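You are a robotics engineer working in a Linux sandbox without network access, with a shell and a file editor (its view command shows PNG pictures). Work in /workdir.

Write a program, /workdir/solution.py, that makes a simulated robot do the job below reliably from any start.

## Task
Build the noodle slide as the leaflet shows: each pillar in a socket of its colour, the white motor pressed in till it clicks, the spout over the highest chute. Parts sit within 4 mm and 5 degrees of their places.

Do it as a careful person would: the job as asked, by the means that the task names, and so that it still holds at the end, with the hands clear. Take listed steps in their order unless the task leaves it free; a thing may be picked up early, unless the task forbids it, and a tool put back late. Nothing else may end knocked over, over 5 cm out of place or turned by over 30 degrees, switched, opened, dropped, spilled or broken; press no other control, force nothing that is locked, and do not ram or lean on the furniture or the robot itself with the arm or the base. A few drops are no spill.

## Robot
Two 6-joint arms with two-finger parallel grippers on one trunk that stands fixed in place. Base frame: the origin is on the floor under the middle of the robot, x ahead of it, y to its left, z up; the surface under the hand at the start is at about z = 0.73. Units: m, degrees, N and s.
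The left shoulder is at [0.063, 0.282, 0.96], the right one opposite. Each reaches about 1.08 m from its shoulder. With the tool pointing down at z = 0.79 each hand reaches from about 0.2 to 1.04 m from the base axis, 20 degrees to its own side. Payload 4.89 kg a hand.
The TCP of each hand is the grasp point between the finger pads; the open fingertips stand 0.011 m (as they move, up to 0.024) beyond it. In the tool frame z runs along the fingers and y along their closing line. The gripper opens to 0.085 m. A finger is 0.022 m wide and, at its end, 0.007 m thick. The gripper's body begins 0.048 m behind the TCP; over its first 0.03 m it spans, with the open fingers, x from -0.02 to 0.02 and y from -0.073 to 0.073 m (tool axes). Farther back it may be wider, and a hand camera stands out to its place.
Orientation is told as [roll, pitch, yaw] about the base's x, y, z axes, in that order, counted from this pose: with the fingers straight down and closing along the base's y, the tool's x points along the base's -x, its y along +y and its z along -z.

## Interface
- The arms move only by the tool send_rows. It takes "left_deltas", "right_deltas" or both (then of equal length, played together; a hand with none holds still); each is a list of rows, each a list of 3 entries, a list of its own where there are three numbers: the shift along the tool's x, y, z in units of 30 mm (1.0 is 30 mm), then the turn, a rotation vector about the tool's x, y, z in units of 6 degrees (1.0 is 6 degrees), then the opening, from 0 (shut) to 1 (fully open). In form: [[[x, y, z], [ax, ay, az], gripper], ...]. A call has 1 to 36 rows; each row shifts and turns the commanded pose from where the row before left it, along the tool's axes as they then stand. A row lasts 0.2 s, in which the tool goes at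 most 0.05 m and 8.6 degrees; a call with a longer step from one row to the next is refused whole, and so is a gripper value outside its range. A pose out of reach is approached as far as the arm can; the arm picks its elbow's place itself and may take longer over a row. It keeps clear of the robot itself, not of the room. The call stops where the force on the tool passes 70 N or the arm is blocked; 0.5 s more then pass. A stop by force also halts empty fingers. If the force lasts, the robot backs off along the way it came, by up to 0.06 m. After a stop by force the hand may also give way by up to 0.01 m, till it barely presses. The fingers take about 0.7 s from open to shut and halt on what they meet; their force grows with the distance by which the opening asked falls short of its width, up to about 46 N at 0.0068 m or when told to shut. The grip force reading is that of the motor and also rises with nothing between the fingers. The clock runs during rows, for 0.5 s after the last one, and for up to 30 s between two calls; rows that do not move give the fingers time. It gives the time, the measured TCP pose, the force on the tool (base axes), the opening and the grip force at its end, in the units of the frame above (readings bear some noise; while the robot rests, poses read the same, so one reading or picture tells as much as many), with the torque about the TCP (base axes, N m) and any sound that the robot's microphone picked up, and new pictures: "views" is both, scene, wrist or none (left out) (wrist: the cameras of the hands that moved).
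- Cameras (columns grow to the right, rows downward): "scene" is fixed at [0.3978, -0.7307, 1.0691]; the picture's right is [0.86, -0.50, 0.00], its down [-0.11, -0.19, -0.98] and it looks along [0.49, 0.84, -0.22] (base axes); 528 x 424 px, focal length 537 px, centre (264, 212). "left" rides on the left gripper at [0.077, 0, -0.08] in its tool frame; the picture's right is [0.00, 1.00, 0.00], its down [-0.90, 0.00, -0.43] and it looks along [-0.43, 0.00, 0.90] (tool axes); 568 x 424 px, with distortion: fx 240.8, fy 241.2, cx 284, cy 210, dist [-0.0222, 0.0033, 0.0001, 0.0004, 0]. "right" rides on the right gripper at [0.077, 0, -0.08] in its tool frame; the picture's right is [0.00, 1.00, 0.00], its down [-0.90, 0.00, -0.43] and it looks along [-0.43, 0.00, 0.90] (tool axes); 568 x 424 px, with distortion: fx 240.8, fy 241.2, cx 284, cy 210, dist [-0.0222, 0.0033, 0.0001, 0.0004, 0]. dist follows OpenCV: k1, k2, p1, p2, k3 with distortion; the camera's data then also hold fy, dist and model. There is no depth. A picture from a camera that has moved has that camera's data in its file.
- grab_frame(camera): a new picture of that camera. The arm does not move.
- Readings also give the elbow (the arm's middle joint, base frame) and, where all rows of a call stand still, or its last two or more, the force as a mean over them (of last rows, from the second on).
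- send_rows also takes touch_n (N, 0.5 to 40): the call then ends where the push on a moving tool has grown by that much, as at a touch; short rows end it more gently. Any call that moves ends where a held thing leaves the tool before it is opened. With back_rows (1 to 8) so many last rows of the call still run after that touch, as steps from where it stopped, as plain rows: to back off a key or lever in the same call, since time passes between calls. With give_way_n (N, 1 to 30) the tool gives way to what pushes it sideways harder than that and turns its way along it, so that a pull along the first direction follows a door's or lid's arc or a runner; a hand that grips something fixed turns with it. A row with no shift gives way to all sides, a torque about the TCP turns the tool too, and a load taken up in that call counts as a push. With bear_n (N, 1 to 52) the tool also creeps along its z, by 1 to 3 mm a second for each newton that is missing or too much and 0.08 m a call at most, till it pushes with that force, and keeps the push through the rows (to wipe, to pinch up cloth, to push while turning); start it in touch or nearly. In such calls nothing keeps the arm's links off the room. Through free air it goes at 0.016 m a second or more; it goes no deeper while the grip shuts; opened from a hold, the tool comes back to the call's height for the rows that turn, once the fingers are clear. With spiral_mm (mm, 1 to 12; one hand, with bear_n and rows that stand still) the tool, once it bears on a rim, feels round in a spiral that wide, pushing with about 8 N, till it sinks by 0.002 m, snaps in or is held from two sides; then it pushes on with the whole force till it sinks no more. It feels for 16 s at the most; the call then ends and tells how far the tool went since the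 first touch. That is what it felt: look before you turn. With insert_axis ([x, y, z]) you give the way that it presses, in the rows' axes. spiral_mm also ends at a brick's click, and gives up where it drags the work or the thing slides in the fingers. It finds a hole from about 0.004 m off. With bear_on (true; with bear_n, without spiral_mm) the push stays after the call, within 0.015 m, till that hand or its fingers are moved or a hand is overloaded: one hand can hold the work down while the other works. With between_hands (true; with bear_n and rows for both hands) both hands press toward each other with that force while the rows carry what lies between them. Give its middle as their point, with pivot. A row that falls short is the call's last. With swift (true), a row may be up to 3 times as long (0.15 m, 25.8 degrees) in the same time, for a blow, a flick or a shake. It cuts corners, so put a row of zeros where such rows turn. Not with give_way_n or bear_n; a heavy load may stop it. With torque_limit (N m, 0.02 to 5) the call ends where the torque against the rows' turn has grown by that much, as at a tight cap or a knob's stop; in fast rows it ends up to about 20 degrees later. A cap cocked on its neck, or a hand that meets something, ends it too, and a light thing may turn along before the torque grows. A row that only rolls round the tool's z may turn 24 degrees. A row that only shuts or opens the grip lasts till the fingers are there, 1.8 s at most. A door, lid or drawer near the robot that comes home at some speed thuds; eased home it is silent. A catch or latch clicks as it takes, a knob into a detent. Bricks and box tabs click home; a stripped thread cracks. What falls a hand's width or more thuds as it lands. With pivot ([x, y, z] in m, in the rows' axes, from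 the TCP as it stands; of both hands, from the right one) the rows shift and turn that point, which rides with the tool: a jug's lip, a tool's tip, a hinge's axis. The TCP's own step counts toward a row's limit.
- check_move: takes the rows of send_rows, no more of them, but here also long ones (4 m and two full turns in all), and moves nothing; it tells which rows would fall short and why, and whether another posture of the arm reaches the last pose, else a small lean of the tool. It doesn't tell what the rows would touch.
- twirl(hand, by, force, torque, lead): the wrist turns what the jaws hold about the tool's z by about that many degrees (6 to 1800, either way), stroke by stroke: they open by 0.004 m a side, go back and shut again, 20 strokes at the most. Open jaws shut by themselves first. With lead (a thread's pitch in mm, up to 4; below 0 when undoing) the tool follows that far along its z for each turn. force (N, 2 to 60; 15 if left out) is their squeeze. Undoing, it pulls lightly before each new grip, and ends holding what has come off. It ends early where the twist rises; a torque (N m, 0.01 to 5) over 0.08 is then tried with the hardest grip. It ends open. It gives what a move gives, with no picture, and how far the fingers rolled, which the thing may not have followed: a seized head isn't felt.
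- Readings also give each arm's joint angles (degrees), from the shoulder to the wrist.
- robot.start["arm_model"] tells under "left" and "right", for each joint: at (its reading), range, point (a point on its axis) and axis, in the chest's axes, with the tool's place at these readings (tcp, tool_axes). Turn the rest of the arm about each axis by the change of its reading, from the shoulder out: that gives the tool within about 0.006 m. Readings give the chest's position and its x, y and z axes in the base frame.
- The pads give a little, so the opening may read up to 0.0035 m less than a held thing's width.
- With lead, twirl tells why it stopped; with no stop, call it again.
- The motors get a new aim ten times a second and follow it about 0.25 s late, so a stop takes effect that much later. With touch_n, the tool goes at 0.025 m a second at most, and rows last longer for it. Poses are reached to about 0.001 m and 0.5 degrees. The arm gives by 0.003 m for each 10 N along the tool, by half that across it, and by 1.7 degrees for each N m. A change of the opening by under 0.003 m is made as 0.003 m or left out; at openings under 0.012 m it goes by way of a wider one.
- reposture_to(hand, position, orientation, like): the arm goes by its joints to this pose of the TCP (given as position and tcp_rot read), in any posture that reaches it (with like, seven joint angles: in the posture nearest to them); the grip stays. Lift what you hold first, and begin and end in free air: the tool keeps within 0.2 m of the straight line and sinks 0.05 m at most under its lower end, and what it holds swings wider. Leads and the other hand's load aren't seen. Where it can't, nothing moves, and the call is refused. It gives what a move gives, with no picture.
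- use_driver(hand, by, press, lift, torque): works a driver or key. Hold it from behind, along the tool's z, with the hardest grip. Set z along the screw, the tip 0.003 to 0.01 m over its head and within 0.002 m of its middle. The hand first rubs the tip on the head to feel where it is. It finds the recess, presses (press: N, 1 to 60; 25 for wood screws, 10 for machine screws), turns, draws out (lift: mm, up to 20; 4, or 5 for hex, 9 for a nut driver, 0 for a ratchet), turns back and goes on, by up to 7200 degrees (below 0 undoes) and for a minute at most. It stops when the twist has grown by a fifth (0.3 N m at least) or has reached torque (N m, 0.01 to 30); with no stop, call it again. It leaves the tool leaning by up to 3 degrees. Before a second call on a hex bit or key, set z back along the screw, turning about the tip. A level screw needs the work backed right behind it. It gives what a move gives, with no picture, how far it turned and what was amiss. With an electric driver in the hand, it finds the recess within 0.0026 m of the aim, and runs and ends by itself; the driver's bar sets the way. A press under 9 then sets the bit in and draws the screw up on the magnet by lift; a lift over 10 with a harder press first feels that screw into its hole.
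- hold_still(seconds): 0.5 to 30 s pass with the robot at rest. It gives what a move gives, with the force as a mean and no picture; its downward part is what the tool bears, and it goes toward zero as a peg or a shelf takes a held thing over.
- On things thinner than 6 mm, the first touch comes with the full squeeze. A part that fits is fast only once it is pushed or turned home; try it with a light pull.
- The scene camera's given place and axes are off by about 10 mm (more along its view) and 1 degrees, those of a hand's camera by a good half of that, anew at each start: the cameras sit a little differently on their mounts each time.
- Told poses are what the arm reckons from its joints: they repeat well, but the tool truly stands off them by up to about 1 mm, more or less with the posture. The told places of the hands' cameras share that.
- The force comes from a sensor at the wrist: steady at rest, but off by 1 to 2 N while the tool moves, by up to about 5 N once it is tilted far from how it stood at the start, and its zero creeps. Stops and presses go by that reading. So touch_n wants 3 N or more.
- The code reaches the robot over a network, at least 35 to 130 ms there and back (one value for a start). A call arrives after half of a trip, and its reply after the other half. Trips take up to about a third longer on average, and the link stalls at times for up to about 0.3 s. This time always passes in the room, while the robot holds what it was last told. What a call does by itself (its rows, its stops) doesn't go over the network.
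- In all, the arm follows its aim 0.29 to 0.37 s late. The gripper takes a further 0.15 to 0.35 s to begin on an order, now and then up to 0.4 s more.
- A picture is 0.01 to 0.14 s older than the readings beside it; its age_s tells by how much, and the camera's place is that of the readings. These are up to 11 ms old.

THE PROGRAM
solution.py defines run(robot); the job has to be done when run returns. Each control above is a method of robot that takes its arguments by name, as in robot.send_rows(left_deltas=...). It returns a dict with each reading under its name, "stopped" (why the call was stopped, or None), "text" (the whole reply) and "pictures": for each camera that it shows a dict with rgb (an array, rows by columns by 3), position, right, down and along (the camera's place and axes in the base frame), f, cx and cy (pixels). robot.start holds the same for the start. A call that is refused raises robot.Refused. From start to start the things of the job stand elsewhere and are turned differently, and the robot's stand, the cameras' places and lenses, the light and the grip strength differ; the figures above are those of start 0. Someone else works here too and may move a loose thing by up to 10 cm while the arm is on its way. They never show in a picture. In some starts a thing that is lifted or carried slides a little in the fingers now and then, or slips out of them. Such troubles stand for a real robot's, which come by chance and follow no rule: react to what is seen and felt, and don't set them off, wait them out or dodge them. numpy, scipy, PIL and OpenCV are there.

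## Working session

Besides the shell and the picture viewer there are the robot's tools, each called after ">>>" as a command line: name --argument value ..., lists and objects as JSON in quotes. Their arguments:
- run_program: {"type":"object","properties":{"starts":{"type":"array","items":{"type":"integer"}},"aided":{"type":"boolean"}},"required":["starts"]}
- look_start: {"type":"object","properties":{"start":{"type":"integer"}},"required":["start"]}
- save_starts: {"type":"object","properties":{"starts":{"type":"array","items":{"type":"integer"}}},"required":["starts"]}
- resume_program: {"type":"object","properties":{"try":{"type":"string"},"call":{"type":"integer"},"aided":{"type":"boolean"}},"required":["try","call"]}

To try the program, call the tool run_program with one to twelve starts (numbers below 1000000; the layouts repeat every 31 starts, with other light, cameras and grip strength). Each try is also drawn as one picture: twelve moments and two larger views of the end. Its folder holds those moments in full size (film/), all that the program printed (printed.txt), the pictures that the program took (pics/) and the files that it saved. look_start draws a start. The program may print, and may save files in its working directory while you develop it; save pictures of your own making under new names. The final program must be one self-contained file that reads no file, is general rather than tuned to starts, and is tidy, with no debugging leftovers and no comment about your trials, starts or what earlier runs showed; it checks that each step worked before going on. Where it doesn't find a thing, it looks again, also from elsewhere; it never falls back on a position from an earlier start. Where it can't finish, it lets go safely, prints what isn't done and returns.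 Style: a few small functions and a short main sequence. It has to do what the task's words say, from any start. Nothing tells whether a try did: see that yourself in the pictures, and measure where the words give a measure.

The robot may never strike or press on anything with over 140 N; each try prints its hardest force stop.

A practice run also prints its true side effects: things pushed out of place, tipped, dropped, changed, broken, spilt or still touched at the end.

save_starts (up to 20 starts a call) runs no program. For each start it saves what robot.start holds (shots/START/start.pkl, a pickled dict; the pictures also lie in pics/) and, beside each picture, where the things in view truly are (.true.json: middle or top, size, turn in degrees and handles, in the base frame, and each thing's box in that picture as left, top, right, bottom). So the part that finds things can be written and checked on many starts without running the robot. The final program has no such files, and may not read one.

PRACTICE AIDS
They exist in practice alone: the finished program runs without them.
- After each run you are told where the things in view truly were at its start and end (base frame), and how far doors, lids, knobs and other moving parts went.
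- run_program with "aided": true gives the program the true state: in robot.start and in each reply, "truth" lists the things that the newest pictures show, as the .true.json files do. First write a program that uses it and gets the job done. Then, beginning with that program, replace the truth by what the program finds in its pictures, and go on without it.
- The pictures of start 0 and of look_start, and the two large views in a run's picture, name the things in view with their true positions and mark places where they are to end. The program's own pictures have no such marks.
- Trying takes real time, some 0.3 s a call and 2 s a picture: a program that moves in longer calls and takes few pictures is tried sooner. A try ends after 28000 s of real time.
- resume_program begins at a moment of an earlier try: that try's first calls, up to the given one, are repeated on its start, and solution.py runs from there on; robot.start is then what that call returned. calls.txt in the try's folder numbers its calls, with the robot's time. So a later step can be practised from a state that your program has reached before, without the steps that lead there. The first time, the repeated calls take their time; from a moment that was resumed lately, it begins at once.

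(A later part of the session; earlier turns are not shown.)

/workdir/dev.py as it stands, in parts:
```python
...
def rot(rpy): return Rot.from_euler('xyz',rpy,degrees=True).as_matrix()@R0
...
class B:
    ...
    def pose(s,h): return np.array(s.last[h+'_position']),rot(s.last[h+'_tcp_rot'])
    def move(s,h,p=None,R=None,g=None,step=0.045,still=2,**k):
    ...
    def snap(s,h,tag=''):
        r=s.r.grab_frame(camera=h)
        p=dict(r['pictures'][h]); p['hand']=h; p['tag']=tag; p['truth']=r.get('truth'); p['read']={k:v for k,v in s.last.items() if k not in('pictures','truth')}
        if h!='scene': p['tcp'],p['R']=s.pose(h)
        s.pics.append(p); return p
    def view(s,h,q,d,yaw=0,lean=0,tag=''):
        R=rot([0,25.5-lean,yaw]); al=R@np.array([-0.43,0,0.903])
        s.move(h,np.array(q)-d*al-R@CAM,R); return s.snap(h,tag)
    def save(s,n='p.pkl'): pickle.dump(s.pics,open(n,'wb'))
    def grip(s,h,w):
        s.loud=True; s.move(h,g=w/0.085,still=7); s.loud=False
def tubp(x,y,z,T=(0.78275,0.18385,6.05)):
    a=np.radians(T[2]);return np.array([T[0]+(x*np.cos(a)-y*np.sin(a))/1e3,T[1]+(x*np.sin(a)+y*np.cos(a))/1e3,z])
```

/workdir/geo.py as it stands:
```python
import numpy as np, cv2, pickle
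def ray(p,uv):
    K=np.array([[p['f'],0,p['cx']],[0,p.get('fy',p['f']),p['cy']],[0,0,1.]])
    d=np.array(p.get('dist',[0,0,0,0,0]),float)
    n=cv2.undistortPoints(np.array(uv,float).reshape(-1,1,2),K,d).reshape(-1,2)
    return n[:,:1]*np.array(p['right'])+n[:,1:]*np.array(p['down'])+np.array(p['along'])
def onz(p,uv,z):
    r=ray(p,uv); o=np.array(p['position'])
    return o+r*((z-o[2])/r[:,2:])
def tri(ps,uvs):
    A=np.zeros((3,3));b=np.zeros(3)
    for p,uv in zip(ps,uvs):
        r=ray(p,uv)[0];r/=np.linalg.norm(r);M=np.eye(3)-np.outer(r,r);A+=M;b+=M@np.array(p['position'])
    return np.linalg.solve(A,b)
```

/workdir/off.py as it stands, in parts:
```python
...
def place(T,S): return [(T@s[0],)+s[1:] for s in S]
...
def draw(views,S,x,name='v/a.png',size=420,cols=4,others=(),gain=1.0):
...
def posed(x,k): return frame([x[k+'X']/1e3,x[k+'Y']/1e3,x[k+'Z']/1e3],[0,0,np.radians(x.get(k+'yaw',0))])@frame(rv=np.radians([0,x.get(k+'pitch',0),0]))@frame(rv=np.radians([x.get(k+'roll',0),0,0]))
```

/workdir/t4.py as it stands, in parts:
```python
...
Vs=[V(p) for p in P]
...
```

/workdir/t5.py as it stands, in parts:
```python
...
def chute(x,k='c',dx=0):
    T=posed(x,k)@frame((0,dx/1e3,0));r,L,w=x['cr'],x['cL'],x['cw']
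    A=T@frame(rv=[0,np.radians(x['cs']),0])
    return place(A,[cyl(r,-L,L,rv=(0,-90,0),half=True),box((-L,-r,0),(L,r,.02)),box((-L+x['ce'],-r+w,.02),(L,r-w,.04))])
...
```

>>> run_program --starts '[0]'

```text
start 0: the program ran to its end; ended at 231 s after 110 calls; force stops 0; side effects: slide yellow0 is still touched; picture: runs/007_start0/film.png
truly, at the start (base frame, m): noodle slide tub middle [0.783, 0.184, 0.748], turned 6.0 degrees; blue-banded pillar middle [0.874, -0.065, 0.83], turned -90.0 degrees; blue-banded pillar middle [0.874, -0.245, 0.83], turned -90.0 degrees; bamboo chute middle [0.72, 0.461, 0.768], turned -91.0 degrees; white-banded pillar middle [0.798, -0.065, 0.807], turned -90.0 degrees; white-banded pillar middle [0.874, -0.185, 0.807], turned -90.0 degrees; bamboo chute middle [0.79, 0.46, 0.768], turned -91.0 degrees; yellow-banded pillar middle [0.722, -0.125, 0.783], turned -90.0 degrees; yellow-banded pillar middle [0.722, -0.245, 0.783], turned -90.0 degrees; bamboo chute middle [0.86, 0.459, 0.768], turned -91.0 degrees; red-banded pillar middle [0.99, -0.203, 0.755], turned 65.0 degrees; red-banded pillar middle [0.98, -0.268, 0.755], turned 67.0 degrees; bamboo chute middle [0.93, 0.459, 0.768], turned -91.0 degrees; riser pipe middle [0.798, -0.125, 0.798], turned -90.0 degrees; riser pipe middle [0.798, -0.245, 0.798], turned -90.0 degrees; noodle basket middle [0.638, 0.556, 0.75], turned 35.0 degrees
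truly, at the end (base frame, m): noodle slide tub middle [0.782, 0.183, 0.748], turned 6.0 degrees; blue-banded pillar middle [0.874, -0.065, 0.83], turned -90.0 degrees; blue-banded pillar middle [0.874, -0.245, 0.83], turned -90.0 degrees; bamboo chute middle [0.72, 0.461, 0.768], turned -91.0 degrees; white-banded pillar middle [0.798, -0.065, 0.807], turned -90.0 degrees; white-banded pillar middle [0.874, -0.185, 0.807], turned -90.0 degrees; bamboo chute middle [0.79, 0.46, 0.768], turned -91.0 degrees; yellow-banded pillar middle [0.781, 0.097, 0.791], turned -90.0 degrees; yellow-banded pillar middle [0.722, -0.245, 0.783], turned -90.0 degrees; bamboo chute middle [0.86, 0.459, 0.768], turned -91.0 degrees; red-banded pillar middle [0.99, -0.203, 0.755], turned 65.0 degrees; red-banded pillar middle [0.98, -0.268, 0.755], turned 67.0 degrees; bamboo chute middle [0.93, 0.459, 0.768], turned -91.0 degrees; riser pipe middle [0.798, -0.125, 0.798], turned -90.0 degrees; riser pipe middle [0.798, -0.245, 0.798], turned -90.0 degrees; noodle basket middle [0.718, 0.27, 0.762], turned 40.0 degrees
s asked; the commanded pose now lies on the row's line, as far along as the tool got 187.9 ''
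0 -2 r [0.782  0.0963 0.82  ] gf 45.2 None err [-0.5  1.9 30.7] [0.2 0.  0. ] F [0.2, 0.7, -0.6] w 0.024 stopped in row 8 (right hand): the force on the tool changed by as much as was asked; the commanded pose now lies on the row's line, as far along as the tool got 193.7 ''
3 0 r [0.7847 0.0986 0.82  ] gf 45.9 None err [ 0.2 -1.2 33.7] [-0.2  0.  -0. ] F [0.0, 0.2, 0.6] w 0.024 stopped in row 7 (right hand): the force on the tool changed by as much as was asked; the commanded pose now lies on the row's line, as far along as the tool got 199.2 ''
-3 0 r [0.7788 0.098  0.82  ] gf 45.5 None err [ 1.6  0.2 14.1] [ 0.4 -0.5  0. ] F [1.4, 1.5, 0.7] w 0.024 stopped in row 18 (right hand): the force on the tool changed by as much as was asked; the commanded pose now lies on the row's line, as far along as the tool got 206.8 ''
0 3 r [0.7814 0.1013 0.82  ] gf 45.6 None err [-0.9 -1.7 30.9] [-0.6  0.6 -0.1] F [0.0, -0.8, 0.2] w 0.024 stopped in row 8 (right hand): the force on the tool changed by as much as was asked; the commanded pose now lies on the row's line, as far along as the tool got 212.4 ''
0 -3 r [0.7821 0.0953 0.82  ] gf 46.3 None err [-0.2  1.9 31.5] [0.4 0.3 0.1] F [-2.1, 1.2, 0.8] w 0.024 stopped in row 8 (right hand): the force on the tool changed by as much as was asked; the commanded pose now lies on the row's line, as far along as the tool got 218.2 ''
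time_s: 231.3
left_position: [0.6007, 0.35, 1.0498]
left_tcp_rot: [-0.1, 0.0, 0.1]
left_contact_force: [0.0, -0.2, 0.4]
left_mean force: [0.76, -0.14, -0.05]
left_torque: [0.02, -0.01, -0.02]
left_width: 0.0852
left_grip_force: 0.1
left_joint angles: [-6.9, 6.4, 0.0, 97.0, 103.3, 89.9, -6.8]
left_elbow: [0.1081, 0.4189, 1.3821]
right_position: [0.7815, 0.0978, 0.8335]
right_tcp_rot: [0.1, 0.5, -0.1]
right_contact_force: [-0.3, 0.0, 1.7]
right_mean force: [-0.42, 0.01, 6.91]
right_torque: [0.0, 0.0, 0.03]
right_width: 0.024
right_grip_force: 46.7
right_joint angles: [26.9, 66.9, 0.0, 30.5, 97.0, 89.7, 27.0]
right_elbow: [0.4049, -0.2369, 1.1271]
right joints allow a turn about the tool's z of: [140.0, -200.0]
the right tool went since the first touch: [-0.0046, 0.0003, -0.0201]
chest position: [-0.0, 0.0, 0.96]
chest axes: [[1.0, 0.0, 0.0], [0.0, 1.0, -0.0001], [0.0, 0.0001, 1.0]]
stopped in row 10 (right hand): it sank and bears again, or is held from two sides; the commanded pose is now the measured one
```

```bash
cd /workdir; sed -e 's/: the force on the tool changed by as much as was asked; the commanded pose now lies on the row.s line, as far along as the tool got/ TOUCH/' -e 's/stopped in row//' -e 's/None //g' runs/007_start0/printed.txt | grep -v -E '^(left_|right_|chest)' | cut -c1-220 | head -48; python3 -c "
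import pickle,cv2,numpy as np
P=pickle.load(open('runs/007_start0/p.pkl','rb'))
print([(i,p['tag']) for i,p in enumerate(P)])
ims=[cv2.cvtColor(p['rgb'],cv2.COLOR_RGB2BGR) for p in P]
def M(idx,n,w=3): cv2.imwrite(n,np.vstack([np.hstack([ims[i] for i in idx[r:r+w]]) for r in range(0,len(idx),w)]))
M([2,6,7,9,11,12,14,15,16],'v/a.png')
"
```

```text
basket
l [0.6376 0.5564 0.768 ] gf 0.0 err [ 0.3  0.3 -0.8] [-0.2  0.   0. ] F [-0.7, 0.0, 1.1] w 0.0624 10.1 ''
l [0.6376 0.5564 0.768 ] gf 0.0 err [ 0.3  0.3 -0.8] [-0.2  0.   0. ] F [-0.4, 0.1, 0.8] w 0.0572 12.9 ''
l [0.6376 0.5564 0.768 ] gf 18.0 err [ 0.3  0.3 -0.6] [-0.2  0.   0. ] F [-0.3, -0.1, 1.2] w 0.0572 15.3 ''
l [0.7183 0.2705 0.76  ] gf 17.6 err [ 0.   0.3 19.5] [-0.3 -0.  -0.1] F [0.0, -0.1, 1.3] w 0.0572  14 (left hand) TOUCH 24.9 ''
l [0.7183 0.2708 0.7795] gf 0.1 err [0. 0. 0.] [-0.   0.1 -0. ] F [-0.2, 0.2, 0.7] w 0.068 27.9 ''
l [0.7183 0.2705 0.86  ] gf 0.1 err [ 0.  -0.  -0.3] [-0.   0.1 -0. ] F [-0.1, -0.8, -0.2] w 0.0852 32.5 ''
motor
l [0.6141 0.4357 0.775 ] gf 44.4 err [-1.  -0.5  0.6] [ 0.1 -0.1  0. ] F [0.1, -0.1, 1.2] w 0.0448 41.0 ''
l [0.6564 0.2559 0.77  ] gf 44.8 err [ 0.1 -0.4 22. ] [ 0.4 -0.2  0.1] F [-1.6, 0.0, -0.6] w 0.0448  10 (left hand) TOUCH 49.2 ''
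time_s: 49.2
left joints allow a turn about the tool's z of: [180.0, -160.0]
 10 (left hand) TOUCH
l [0.6564 0.2559 0.77  ] gf 44.0 err [-0.6 -0.2 19. ] [-0.1  0.1 -0. ] F [-1.1, -0.3, 2.6] w 0.0448  11 (left hand) TOUCH 52.1 ''
l [0.6564 0.2559 0.77  ] gf 44.2 err [-0.6 -0.2 19. ] [0. 0. 0.] F [-0.9, -0.1, 2.3] w 0.0448  9 (left hand) TOUCH 54.5 ''
l [0.6564 0.2559 0.77  ] gf 44.4 err [-0.6 -0.3 19. ] [0. 0. 0.] F [-0.9, -0.3, 2.5] w 0.0448  8 (left hand) TOUCH 56.8 ''
l [0.6558 0.2556 0.789 ] gf 0.1 err [ 1.1 -0.4 -0.5] [0. 0. 0.] F [0.2, 0.0, 0.6] w 0.06 59.8 ''
l [0.6564 0.2559 0.88  ] gf 0.0 err [ 0.7 -0.2 -0.3] [0. 0. 0.] F [0.3, -0.7, 0.0] w 0.0848 64.4 ''
chute
l [0.7193 0.45   0.9   ] gf 0.0 err [ 1.2  0.  -0.6] [-0.2  0.   0.1] F [-0.3, 0.6, 0.3] w 0.056 70.7 ''
l [0.7193 0.45   0.792 ] gf 45.7 err [-0.1 -0.5 -0.8] [-0.2  0.   0.1] F [-0.1, -0.4, 0.8] w 0.0416 75.4 ''
l [0.7193 0.45   0.82  ] gf 45.6 err [ 0.8 -0.1 -0.8] [-0.2  0.   0.1] F [0.3, -0.4, -0.8] w 0.0416 77.8 ''
l [0.7193 0.45   0.785 ] gf 45.9 err [ 0.6 -0.3  6.2] [-0.1 -0.1  0. ] F [-0.5, -0.2, 1.1] w 0.0416  18 (left hand) TOUCH 105.2 ''
l [0.7199 0.4497 0.7912] gf 0.0 err [0. 0. 0.] [0. 0. 0.] F [-0.8, 0.0, 0.8] w 0.0564 108.0 ''
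l [0.7193 0.45   0.95  ] gf 0.0 err [ 0.3  0.1 -0.2] [0. 0. 0.] F [0.0, 0.4, 0.5] w 0.0852 113.0 ''
yellow
r [ 0.722  -0.1253  0.95  ] gf 0.1 err [0.1 0.3 0.6] [-0.1 -0.3 -0. ] F [-0.2, -0.6, 0.1] w 0.0452 121.7 ''
r [ 0.722  -0.1253  0.826 ] gf 45.1 err [1.2 0.  0.8] [-0.1 -0.3 -0. ] F [-0.1, 0.0, 0.4] w 0.024 126.6 ''
r [ 0.722  -0.1253  0.86  ] gf 46.0 err [ 1.1 -0.1  1.2] [-0.1 -0.3 -0. ] F [-0.3, -0.1, -0.6] w 0.024 129.2 ''
0 0 r [0.7818 0.0983 0.82  ] gf 45.5 err [ 1.2  0.5 13.7] [-0.1 -0.3 -0. ] F [0.1, -0.1, 0.4] w 0.024  18 (right hand) TOUCH 140.8 ''
1 0 r [0.7828 0.0984 0.82  ] gf 45.3 err [-0.2  0.  13.9] [0. 0. 0.] F [0.1, -0.3, 0.9] w 0.024  18 (right hand) TOUCH 148.3 ''
-1 0 r [0.7808 0.0982 0.82  ] gf 45.9 err [ 0.9  0.1 30.8] [ 0.3 -0.3  0. ] F [0.5, -0.5, -0.2] w 0.024  8 (right hand) TOUCH 154.1 ''
0 1 r [0.7817 0.0993 0.82  ] gf 45.6 err [-0.1 -0.4 14. ] [-0.2  0.1 -0. ] F [0.5, 0.0, 0.6] w 0.024  17 (right hand) TOUCH 161.6 ''
0 -1 r [0.7819 0.0973 0.82  ] gf 45.8 err [-0.2  0.8 14. ] [0.2 0.  0. ] F [0.3, 0.5, 1.2] w 0.024  17 (right hand) TOUCH 169.1 ''
2 0 r [0.7838 0.0985 0.82  ] gf 46.1 err [-0.5 -0.1 31. ] [-0.2  0.5 -0. ] F [-2.0, 0.8, 0.8] w 0.024  8 (right hand) TOUCH 174.7 ''
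-2 0 r [0.7798 0.0981 0.82  ] gf 45.8 err [ 1.5 -0.2 31. ] [ 0.  -0.6  0. ] F [0.1, 0.5, 0.2] w 0.024  8 (right hand) TOUCH 180.3 ''
0 2 r [0.7816 0.1003 0.82  ] gf 46.3 err [-0.2 -1.1 13.9] [-0.1  0.1 -0. ] F [0.8, -0.6, 0.8] w 0.024  18 (right hand) TOUCH 187.9 ''
0 -2 r [0.782  0.0963 0.82  ] gf 45.2 err [-0.5  1.9 30.7] [0.2 0.  0. ] F [0.2, 0.7, -0.6] w 0.024  8 (right hand) TOUCH 193.7 ''
3 0 r [0.7847 0.0986 0.82  ] gf 45.9 err [ 0.2 -1.2 33.7] [-0.2  0.  -0. ] F [0.0, 0.2, 0.6] w 0.024  7 (right hand) TOUCH 199.2 ''
-3 0 r [0.7788 0.098  0.82  ] gf 45.5 err [ 1.6  0.2 14.1] [ 0.4 -0.5  0. ] F [1.4, 1.5, 0.7] w 0.024  18 (right hand) TOUCH 206.8 ''
0 3 r [0.7814 0.1013 0.82  ] gf 45.6 err [-0.9 -1.7 30.9] [-0.6  0.6 -0.1] F [0.0, -0.8, 0.2] w 0.024  8 (right hand) TOUCH 212.4 ''
0 -3 r [0.7821 0.0953 0.82  ] gf 46.3 err [-0.2  1.9 31.5] [0.4 0.3 0.1] F [-2.1, 1.2, 0.8] w 0.024  8 (right hand) TOUCH 218.2 ''
time_s: 231.3
right joints allow a turn about the tool's z of: [140.0, -200.0]
the right tool went since the first touch: [-0.0046, 0.0003, -0.0201]
 10 (right hand): it sank and bears again, or is held from two sides; the commanded pose is now the measured one
[(0, 'pre'), (1, 'hbasket'), (2, 'hbasket'), (3, 'basket'), (4, 'pre'), (5, 'hmotor'), (6, 'hmotor'), (7, 'motor'), (8, 'pre'), (9, 'hchute'), (10, 'hchute'), (11, 'ochute'), (12, 'ochute'), (13, 'ochute'), (14, 'pre'), (15, 'hyellow'), (16, 'hyellow')]
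```

View /workdir/v/a.png

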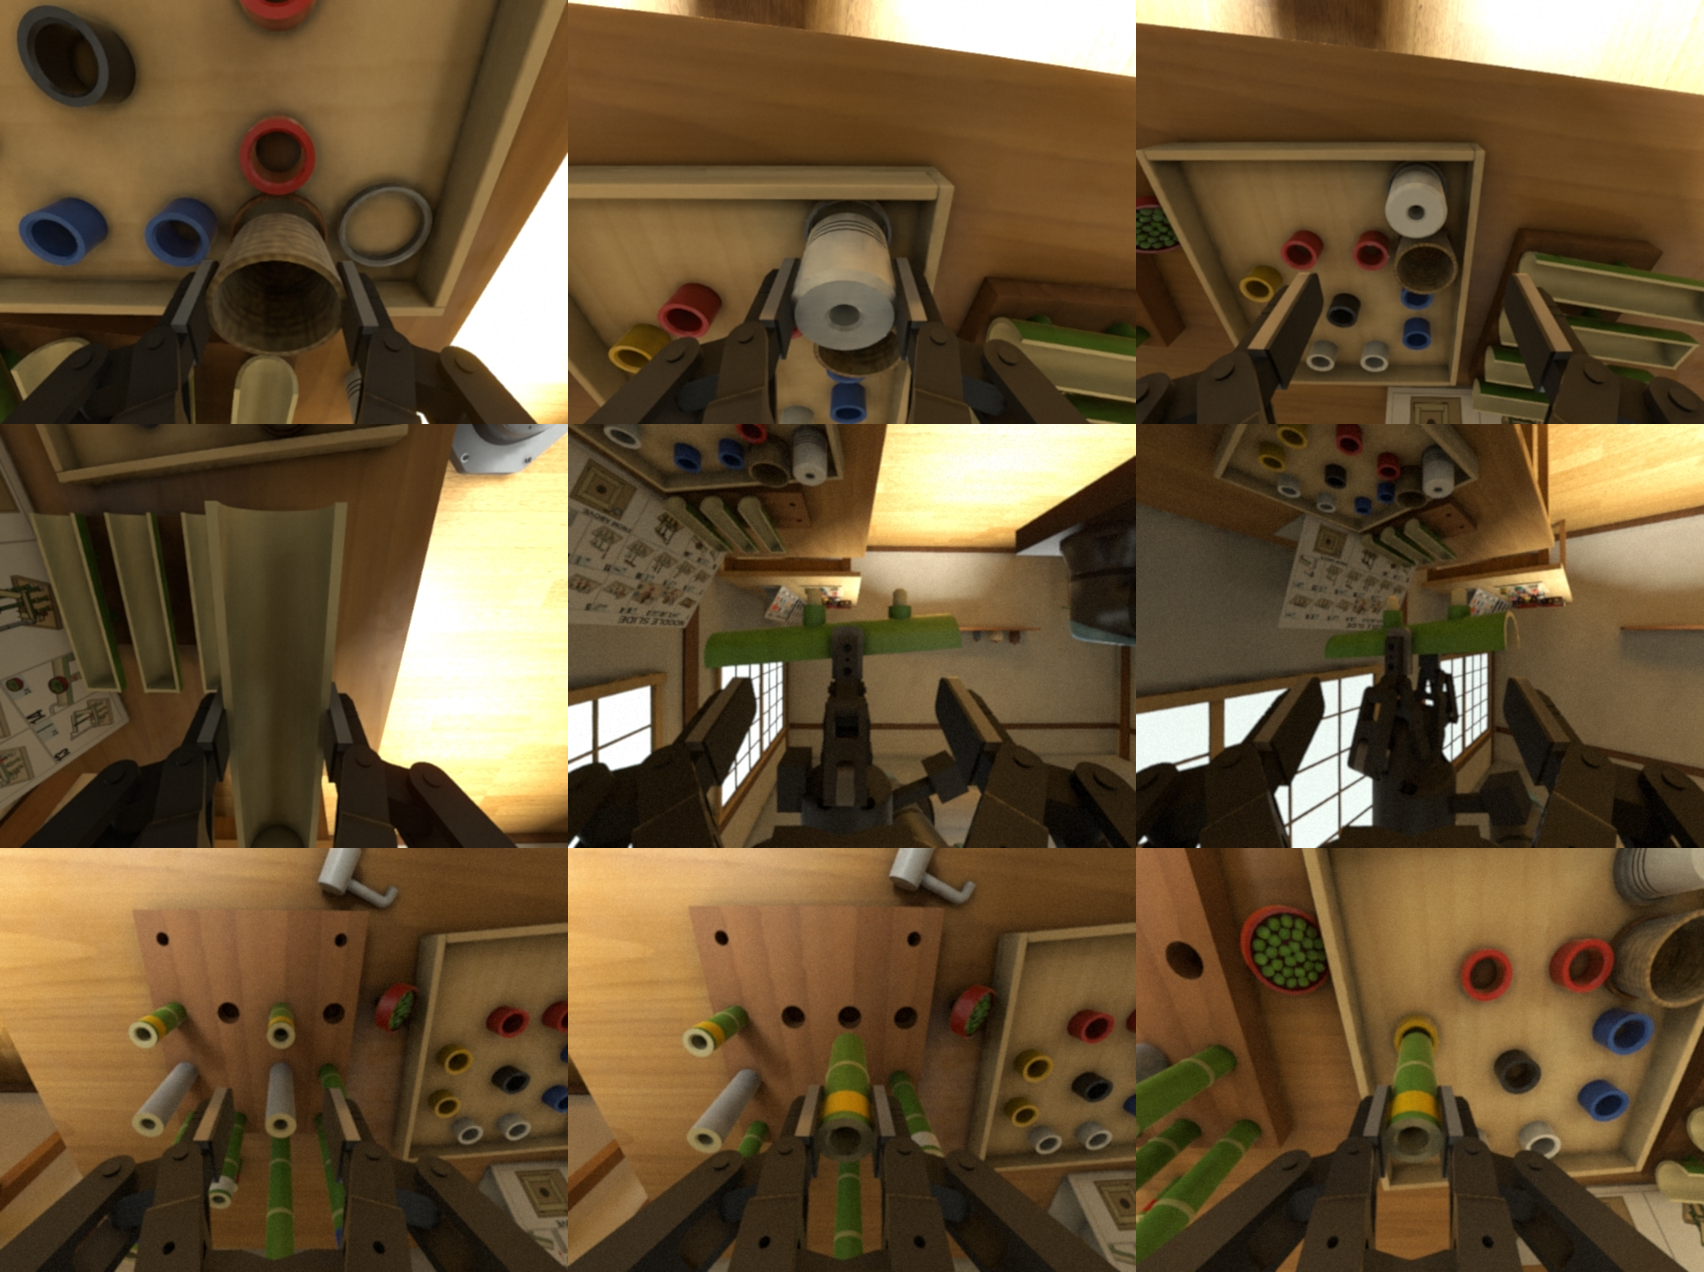

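```bash
cd /workdir; cat > t6.py <<'E'
from t5 import *
z=pickle.load(open('x_all2.pkl','rb'))
Q=pickle.load(open('runs/007_start0/p.pkl','rb'));W=[V(p) for p in Q]
f=lambda s,sg=3:{k:sg for k in s.split()}
def ch(x):
    T=posed(x,'c');S=chute(x)
    for k in('p0','p1'): S+=place(T,[cyl(x['pr2'],-x['bz'],-15,(x[k],0,0)),cyl(x['pgr'],-x['pz'],-x['bz'],(x[k],0,0))])
    return S
z.update(cX=608.5,cY=120,cZ=1031,cyaw=180,cpitch=0,croll=0,bz=38,pz=52,pgr=5.8,p0=-18.5,p1=51.5,ce=3,cs=5)
z=fit(ch,[W[i] for i in(10,11,12,13)],z,f('cX cY cZ cyaw cpitch croll'),(8,6,4))
z=fit(ch,[W[i] for i in(10,11,12,13)],z,f('cX cY cZ cyaw cpitch croll cs cL cr cw bz pz pgr pr2 p0 p1'),(6,4,3,3,2,2))
draw([W[i] for i in(11,12,13)],ch(z),z,size=700,cols=3,gain=1.3)
print(Q[11]['read']['left_position'],Q[11]['read']['left_tcp_rot'])
T=W[11].pose(z)
import geo
p=dict(Q[11],right=T[:3,0],down=T[:3,1],along=T[:3,2])
for n,uv in dict(tip=(847,628),blockA=(783,747),blockB=(778,812),blockC=(812,747),cam1=(922,765),cam2=(948,752),cam3=(970,786),cam4=(935,800)).items():
    r=geo.ray(p,(uv[0]-568,uv[1]-424))[0];y=Q[11]['read']['left_position'][1]-(0.028 if n=='tip' else .015);print(n,1e3*(T[:3,3]+r*(y-T[1,3])/r[1]-Q[11]['read']['left_position']))
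E
python3 t6.py
cat > solution.py <<'E'
import sys; sys.path.insert(0,'/workdir')
from dev import *
def short(r): print({k:v for k,v in r.items() if k not in('text','pictures') and 'joint' not in k and 'chest' not in k and 'elbow' not in k})
def run(robot):
    b=B(robot); L,R='left','right'
    b.move(R,[0.55,-0.3,1.05])
    print('motor')
    b.move(L,[0.6141,0.4357,0.86],rot([0,0,0])); b.move(L,[0.6141,0.4357,0.775]); b.grip(L,0); b.move(L,[0.6141,0.4357,0.86])
    b.move(L,tubp(-118,85,0.86),rot([0,0,6])); b.move(L,tubp(-118,85,0.80))
    b.move(L,tubp(-118,85,0.77),touch_n=10,step=0.002,still=0)
    for f in (15,25,35,45):
        b.last=robot.send_rows(left_deltas=[[[0,0,0],[0,0,0],0]]*8,bear_n=f); r=b.last; print(f,r['left_position'],r['left_mean force'],r['text'].split('chest axes')[1][60:])
    short(r); b.cmd[L]=b.pose(L)
    b.move(L,b.cmd[L][0]+[0,0,0.01],touch_n=10,step=0.002,still=0)
    b.grip(L,0.06); b.move(L,tubp(-118,85,0.88)); b.grip(L,0.085); b.snap(L,'motor'); b.view(L,tubp(-118,85,0.77),0.17,0,50,'motor'); b.view(L,tubp(-118,85,0.77),0.17,-70,50,'motor')
    b.move(L,[0.6,0.4,1.05],rot([0,0,0]))
    for src,dst in [([0.722,-0.1253],(-10,-85)),([0.722,-0.2453],(60,-85))]:
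        b.move(R,src+[0.95],rot([0,0,0])); b.grip(R,0.045); b.move(R,src+[0.826]); b.grip(R,0); b.move(R,src+[0.95]); b.move(R,[0.7,0.05,0.95])
        b.move(R,tubp(*dst,0.93)); b.move(R,tubp(*dst,0.86)); b.move(R,tubp(*dst,0.82),touch_n=15,step=0.002,still=0); b.grip(R,0.045); b.move(R,tubp(*dst,0.95)); b.move(R,[0.7,0.05,0.95])
    b.move(R,[0.55,-0.3,1.05])
    print('chute')
    b.move(L,[0.7193,0.45,0.9],rot([0,0,89.5])); b.grip(L,0.056); b.move(L,[0.7193,0.45,0.792]); b.grip(L,0); b.move(L,[0.7193,0.45,0.95])
    b.move(L,tubp(33,-85,0.95),rot([0,0,6]));b.move(L,tubp(33,-85,0.90)); b.snap(L,'hchute')
    b.move(L,tubp(33,-85,0.86),touch_n=15,step=0.002,still=0); b.grip(L,0.056); b.move(L,tubp(33,-85,0.97)); b.grip(L,0.085)
    b.view(L,tubp(33,-85,0.86),0.22,0,25,'chute'); b.view(L,tubp(33,-85,0.86),0.22,-85,45,'chute'); b.view(L,tubp(33,-85,0.86),0.22,-60,55,'chute')
    b.move(L,[0.6,0.4,1.05],rot([0,0,0]))
    print('riser')
    b.move(R,[0.798,-0.1253,1.0],rot([0,0,0])); b.grip(R,0.045); b.move(R,[0.798,-0.1253,0.853]); b.grip(R,0); b.move(R,[0.798,-0.1253,1.0]); b.move(R,[0.6,-0.12,1.05]); b.snap(R,'hriser')
    b.view(L,[0.6,-0.12,0.98],0.2,-80,90,'oriser');b.view(L,[0.6,-0.12,0.98],0.2,-55,80,'oriser'); b.move(L,[0.5,0.5,1.1],rot([0,0,0]))
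    b.move(R,tubp(-118,85,1.0)); b.move(R,tubp(-118,85,0.915)); b.snap(R,'hriser'); b.move(R,tubp(-118,85,0.87),touch_n=15,step=0.002,still=0); b.grip(R,0.045); b.move(R,tubp(-118,85,1.0)); b.grip(R,0.085)
    print('dish')
    Rd=Rot.from_euler('ZY',[71,41.5],degrees=True).as_matrix(); c=np.array([0.7173,0.0118,0.761])-0.007*Rd[:,2]
    b.move(R,[0.68,0.0,1.0]); b.move(R,[c[0],c[1],0.9],rot([0,0,71])); b.grip(R,0.075); b.snap(R,'dish'); b.move(R,c+[0,0,0.008]); b.grip(R,0); b.move(R,[c[0],c[1],0.9]); b.snap(R,'hdish')
    b.move(R,[0.6,-0.12,1.05],rot([0,0,0])); b.snap(R,'hdish')
    b.view(L,[0.6,-0.12,1.04],0.2,-80,90,'odish');b.view(L,[0.6,-0.12,1.04],0.2,-50,100,'odish')
    b.move(R,[0.6,-0.12,1.05],rot([0,0,60])); b.snap(L,'odish'); b.move(R,[0.6,-0.12,1.05],rot([0,0,130])); b.snap(L,'odish')
    b.save()
E
```

```text
mad 0.969 797 cX=609.94 cY=119.71 cZ=1029.55 cyaw=179.63 cpitch=-0.20 croll=0.11
mad 0.374 800 cX=610.73 cY=119.74 cZ=1030.73 cyaw=179.89 cpitch=-0.32 croll=-0.41 cs=5.15 cL=94.56 cr=21.44 cw=3.75 bz=40.36 pz=53.42 pgr=5.78 pr2=8.98 p0=-17.81 p1=52.24
[0.6008, 0.1201, 1.0302] [-0.2, 0.3, -0.1]
tip [  0.15 -28.   -20.9 ]
blockA [ 48.58 -15.    69.15]
blockB [ 52.54 -15.   119.28]
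blockC [ 26.54 -15.    69.02]
cam1 [-57.28 -15.    82.82]
cam2 [-77.15 -15.    72.93]
cam3 [-94.51 -15.    99.37]
cam4 [-67.57 -15.   109.98]
```

View /workdir/v/a.png

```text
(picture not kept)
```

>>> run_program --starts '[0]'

```text
start 0: the program ran to its end; ended at 227 s after 111 calls; force stops 0; side effects: slide dish is still touched; picture: runs/008_start0/film.png
truly, at the start (base frame, m): noodle slide tub middle [0.783, 0.184, 0.748], turned 6.0 degrees; blue-banded pillar middle [0.874, -0.065, 0.83], turned -90.0 degrees; blue-banded pillar middle [0.874, -0.245, 0.83], turned -90.0 degrees; bamboo chute middle [0.72, 0.461, 0.768], turned -91.0 degrees; white-banded pillar middle [0.798, -0.065, 0.807], turned -90.0 degrees; white-banded pillar middle [0.874, -0.185, 0.807], turned -90.0 degrees; bamboo chute middle [0.79, 0.46, 0.768], turned -91.0 degrees; yellow-banded pillar middle [0.722, -0.125, 0.783], turned -90.0 degrees; yellow-banded pillar middle [0.722, -0.245, 0.783], turned -90.0 degrees; bamboo chute middle [0.86, 0.459, 0.768], turned -91.0 degrees; red-banded pillar middle [0.99, -0.203, 0.755], turned 65.0 degrees; red-banded pillar middle [0.98, -0.268, 0.755], turned 67.0 degrees; bamboo chute middle [0.93, 0.459, 0.768], turned -91.0 degrees; riser pipe middle [0.798, -0.125, 0.798], turned -90.0 degrees; riser pipe middle [0.798, -0.245, 0.798], turned -90.0 degrees; noodle basket middle [0.638, 0.556, 0.75], turned 35.0 degrees
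truly, at the end (base frame, m): noodle slide tub middle [0.783, 0.184, 0.748], turned 6.0 degrees; blue-banded pillar middle [0.874, -0.065, 0.83], turned -90.0 degrees; blue-banded pillar middle [0.874, -0.245, 0.83], turned -90.0 degrees; bamboo chute middle [0.845, 0.105, 0.844], turned -173.0 degrees; white-banded pillar middle [0.798, -0.065, 0.807], turned -90.0 degrees; white-banded pillar middle [0.874, -0.185, 0.807], turned -90.0 degrees; bamboo chute middle [0.79, 0.46, 0.768], turned -91.0 degrees; yellow-banded pillar middle [0.784, 0.098, 0.791], turned -91.0 degrees; yellow-banded pillar middle [0.816, 0.091, 0.791], turned -90.0 degrees; bamboo chute middle [0.86, 0.459, 0.768], turned -91.0 degrees; red-banded pillar middle [0.99, -0.203, 0.755], turned 65.0 degrees; red-banded pillar middle [0.98, -0.268, 0.755], turned 67.0 degrees; bamboo chute middle [0.93, 0.459, 0.768], turned -91.0 degrees; riser pipe middle [0.657, 0.256, 0.831], turned -90.0 degrees; riser pipe middle [0.798, -0.245, 0.798], turned -90.0 degrees; noodle basket middle [0.638, 0.556, 0.75], turned 35.0 degrees
46.2] [ 0.1 -0.1  0. ] F [-0.3, -0.1, 0.2] w 0.0448 None 101.9 ''
chute
l [0.7193 0.45   0.9   ] gf 0.1 None err [-0.1  0.7 -1. ] [0.  0.2 0. ] F [0.2, 0.1, 0.6] w 0.0564 None 113.4 ''
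l [0.7193 0.45   0.792 ] gf 46.0 None err [-0.8  0.3 -1.1] [0.  0.2 0.1] F [-0.5, 0.1, 1.0] w 0.0416 None 118.3 ''
l [0.8245 0.1028 0.86  ] gf 45.5 None err [ 2.4  0.9 13.1] [-0.3  0.3  0.2] F [0.8, -0.1, 0.5] w 0.0416 stopped in row 20 (left hand): the force on the tool changed by as much as was asked; the commanded pose now lies on the row's line, as far along as the tool got 130.0 ''
l [0.8269 0.1037 0.8731] gf 0.0 None err [-0.8 -0.4  0.2] [ 0.  -0.1 -0. ] F [0.0, -0.3, 0.6] w 0.056 None 132.8 ''
l [0.8245 0.1028 0.97  ] gf 0.1 None err [-1.  -0.4  0.6] [ 0.  -0.1 -0. ] F [0.0, 0.3, -0.6] w 0.0852 None 137.4 ''
riser
r [ 0.798  -0.1253  1.    ] gf 0.0 None err [-0.7  1.8  1.5] [ 0.1 -0.2  0. ] F [-0.2, -0.3, -0.1] w 0.0448 None 152.8 ''
  lag [0.6 2.1 4.1] ''
r [ 0.798  -0.1253  0.853 ] gf 0.5 None err [0.7 2.1 4. ] [ 0.6 -0.4  0. ] F [-0.6, -1.1, 5.2] w 0.0448 None 156.4 ''
r [ 0.7987 -0.1232  0.857 ] gf 45.9 None err [-0.3 -0.2  1.7] [-0.1 -0.3 -0. ] F [0.1, -1.1, 8.1] w 0.028 None 159.4 ''
  lag [-2.1 -1.2  2. ] ''
l [0.5 0.5 1.1] gf 0.0 None err [-2.  -1.2  2.1] [ 0.   0.  -0.2] F [-0.8, -0.4, -0.1] w 0.0852 None 175.4 ''
  lag [ -5.4 -24.3  -2.3] ''
r [0.6564 0.2559 1.    ] gf 45.3 None err [ -5.2 -24.6  -2.1] [-0.5 -0.1 -0. ] F [-0.1, -0.2, 0.0] w 0.028 None 179.6 ''
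r [0.6564 0.2559 0.87  ] gf 45.7 None err [ 0.8  0.7 21.8] [0.1 0.1 0. ] F [0.0, 0.6, 1.2] w 0.028 stopped in row 18 (right hand): the force on the tool changed by as much as was asked; the commanded pose now lies on the row's line, as far along as the tool got 185.6 ''
r [0.6572 0.2566 0.8918] gf 0.0 None err [-0.6 -0.7  0.1] [0. 0. 0.] F [0.1, -0.3, 0.4] w 0.0448 None 188.4 ''
  lag [ -1.5  -1.4 -61.1] ''
r [0.6564 0.2559 1.    ] gf 0.0 None err [ -1.5  -1.5 -60.9] [ 0.1 -0.2  0. ] F [0.1, 0.2, -0.5] w 0.0448 None 191.2 ''
r [0.6549 0.2544 0.9391] gf 0.0 None err [ 0.   0.  -0.1] [0. 0. 0.] F [0.0, 0.1, -0.5] w 0.0848 None 194.4 ''
dish
r [0.7158 0.0074 0.9   ] gf 0.1 None err [0.9 0.9 0.3] [0.2 0.  0.2] F [-0.3, -0.2, 0.4] w 0.0756 None 202.7 ''
r [0.7158 0.0074 0.7638] gf 46.0 None err [0.9 0.4 0.2] [0.2 0.  0.2] F [0.0, -0.1, 0.2] w 0.0556 None 207.8 ''
  lag [-3.9 -1.5  2.2] ''
l [ 0.5836 -0.0268  1.0752] gf 0.1 None err [-4.  -1.5  2.3] [ 0.   0.  -0.3] F [1.2, -0.4, 1.9] w 0.0852 None 218.6 ''
```

```bash
cd /workdir; sed -e 's/: the force on the tool changed by as much as was asked; the commanded pose now lies on the row.s line, as far along as the tool got/ TOUCH/' -e 's/stopped in row//' -e 's/None //g' runs/008_start0/printed.txt | cut -c1-420 | head -14
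```

```text
motor
l [0.6141 0.4357 0.775 ] gf 45.0 err [-0.6 -0.5 -0.7] [0. 0. 0.] F [-0.6, 0.6, 1.1] w 0.0452 8.8 ''
l [0.6564 0.2559 0.77  ] gf 44.6 err [-0.4  0.1 17.7] [ 0.  -0.1  0.1] F [-0.2, -0.5, 1.1] w 0.0452  11 (left hand) TOUCH 16.9 ''
15 [0.6562, 0.2558, 0.7875] [-2.9, 0.0, 12.36] , 1.0]]
25 [0.6559, 0.2561, 0.7865] [-5.98, 0.19, 22.46] , 1.0]]
heard: snap
35 [0.6558, 0.2561, 0.7864] [-8.89, 0.56, 33.09] 1.0]]
45 [0.6562, 0.2561, 0.7846] [-11.64, 1.43, 41.98] , 1.0]]
{'stopped': None, 'time_s': 26.5, 'left_position': [0.6562, 0.2561, 0.7846], 'left_tcp_rot': [0.1, -0.5, 5.9], 'left_contact_force': [-12.1, 1.7, 42.5], 'left_mean force': [-11.64, 1.43, 41.98], 'left_torque': [0.07, 0.11, -0.06], 'left_width': 0.0452, 'left_grip_force': 45.2, 'right_position': [0.5487, -0.2998, 1.0509], 'right_tcp_rot': [0.0, -0.1, 0.1], 'right_contact_force': [0.1, -0.4, 0.3], 'right_mean force': [
l [0.6562 0.2561 0.7946] gf 45.1 err [  0.    0.  -10.1] [-0.   0.1 -0. ] F [0.6, -0.7, 1.6] w 0.0452  2 (left hand) TOUCH 27.6 ''
l [0.6562 0.2561 0.7845] gf 0.1 err [-0.1  0.1 -0.6] [-0.1  0.3 -0. ] F [-0.6, -0.4, 0.5] w 0.0604 30.4 ''
l [0.6564 0.2559 0.88  ] gf 0.0 err [ 0.6  0.1 -0.6] [-0.1  0.4 -0. ] F [-0.4, -0.2, -0.3] w 0.0852 35.4 ''
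r [ 0.722  -0.1253  0.95  ] gf 0.0 err [-0.2  0.8 -0.5] [0.  0.  0.1] F [-0.2, -0.6, 0.1] w 0.0452 49.4 ''
r [ 0.722  -0.1253  0.826 ] gf 46.2 err [0.  0.2 0. ] [0.  0.  0.1] F [-0.4, -0.2, 0.7] w 0.024 54.3 ''
```

```bash
cd /workdir; cat > t7.py <<'E'
from t5 import *
z=pickle.load(open('x_all2.pkl','rb'))
Q=pickle.load(open('runs/008_start0/p.pkl','rb'));W=[V(p) for p in Q]
print([(i,p['tag']) for i,p in enumerate(Q)])
f=lambda s,sg=3:{k:sg for k in s.split()}
def dish(x): return place(posed(x,'d'),[cyl(x['dr'],-x['dh'],0),cyl(x['dr2'],0,.02),cyl(x['st'],-x['sz'],-x['dh']),cyl(x['dp'],-x['dz'],-x['sz'])])
z.update(dr=28,dr2=25,dh=16,st=9,sz=26,dp=5.8,dz=40,dyaw=71,dpitch=41)
z=fit(dish,[Vs[i] for i in(0,1,7,17,18,19,20,21)],z,f('dX dY dZ dr dh dr2')|f('dyaw dpitch',20),(6,4,3,3,2,2))
idx=[i for i,p in enumerate(Q) if p['tag'] in('odish',)]+[i for i,p in enumerate(Q) if p['tag'] in('oriser',)][:1]+[i for i,p in enumerate(Q) if p['tag'] in('hdish',)][:1]
ims=[cv2.resize(cv2.convertScaleAbs(Q[i]['rgb'][y:y+260,154:414,::-1],alpha=1.6),None,fx=2.2,fy=2.2,interpolation=cv2.INTER_CUBIC) for i,y in zip(idx,[150]*4+[100,164])]
cv2.imwrite('v/a.png',np.vstack([np.hstack(ims[:3]),np.hstack(ims[3:])]))
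E
python3 t7.py
```

```text
[(0, 'motor'), (1, 'motor'), (2, 'motor'), (3, 'hchute'), (4, 'chute'), (5, 'chute'), (6, 'chute'), (7, 'hriser'), (8, 'oriser'), (9, 'oriser'), (10, 'hriser'), (11, 'dish'), (12, 'hdish'), (13, 'hdish'), (14, 'odish'), (15, 'odish'), (16, 'odish'), (17, 'odish')]
mad 0.563 1044 dX=717.05 dY=12.05 dZ=761.20 dr=26.84 dh=15.75 dr2=23.82 dyaw=73.28 dpitch=40.39
```

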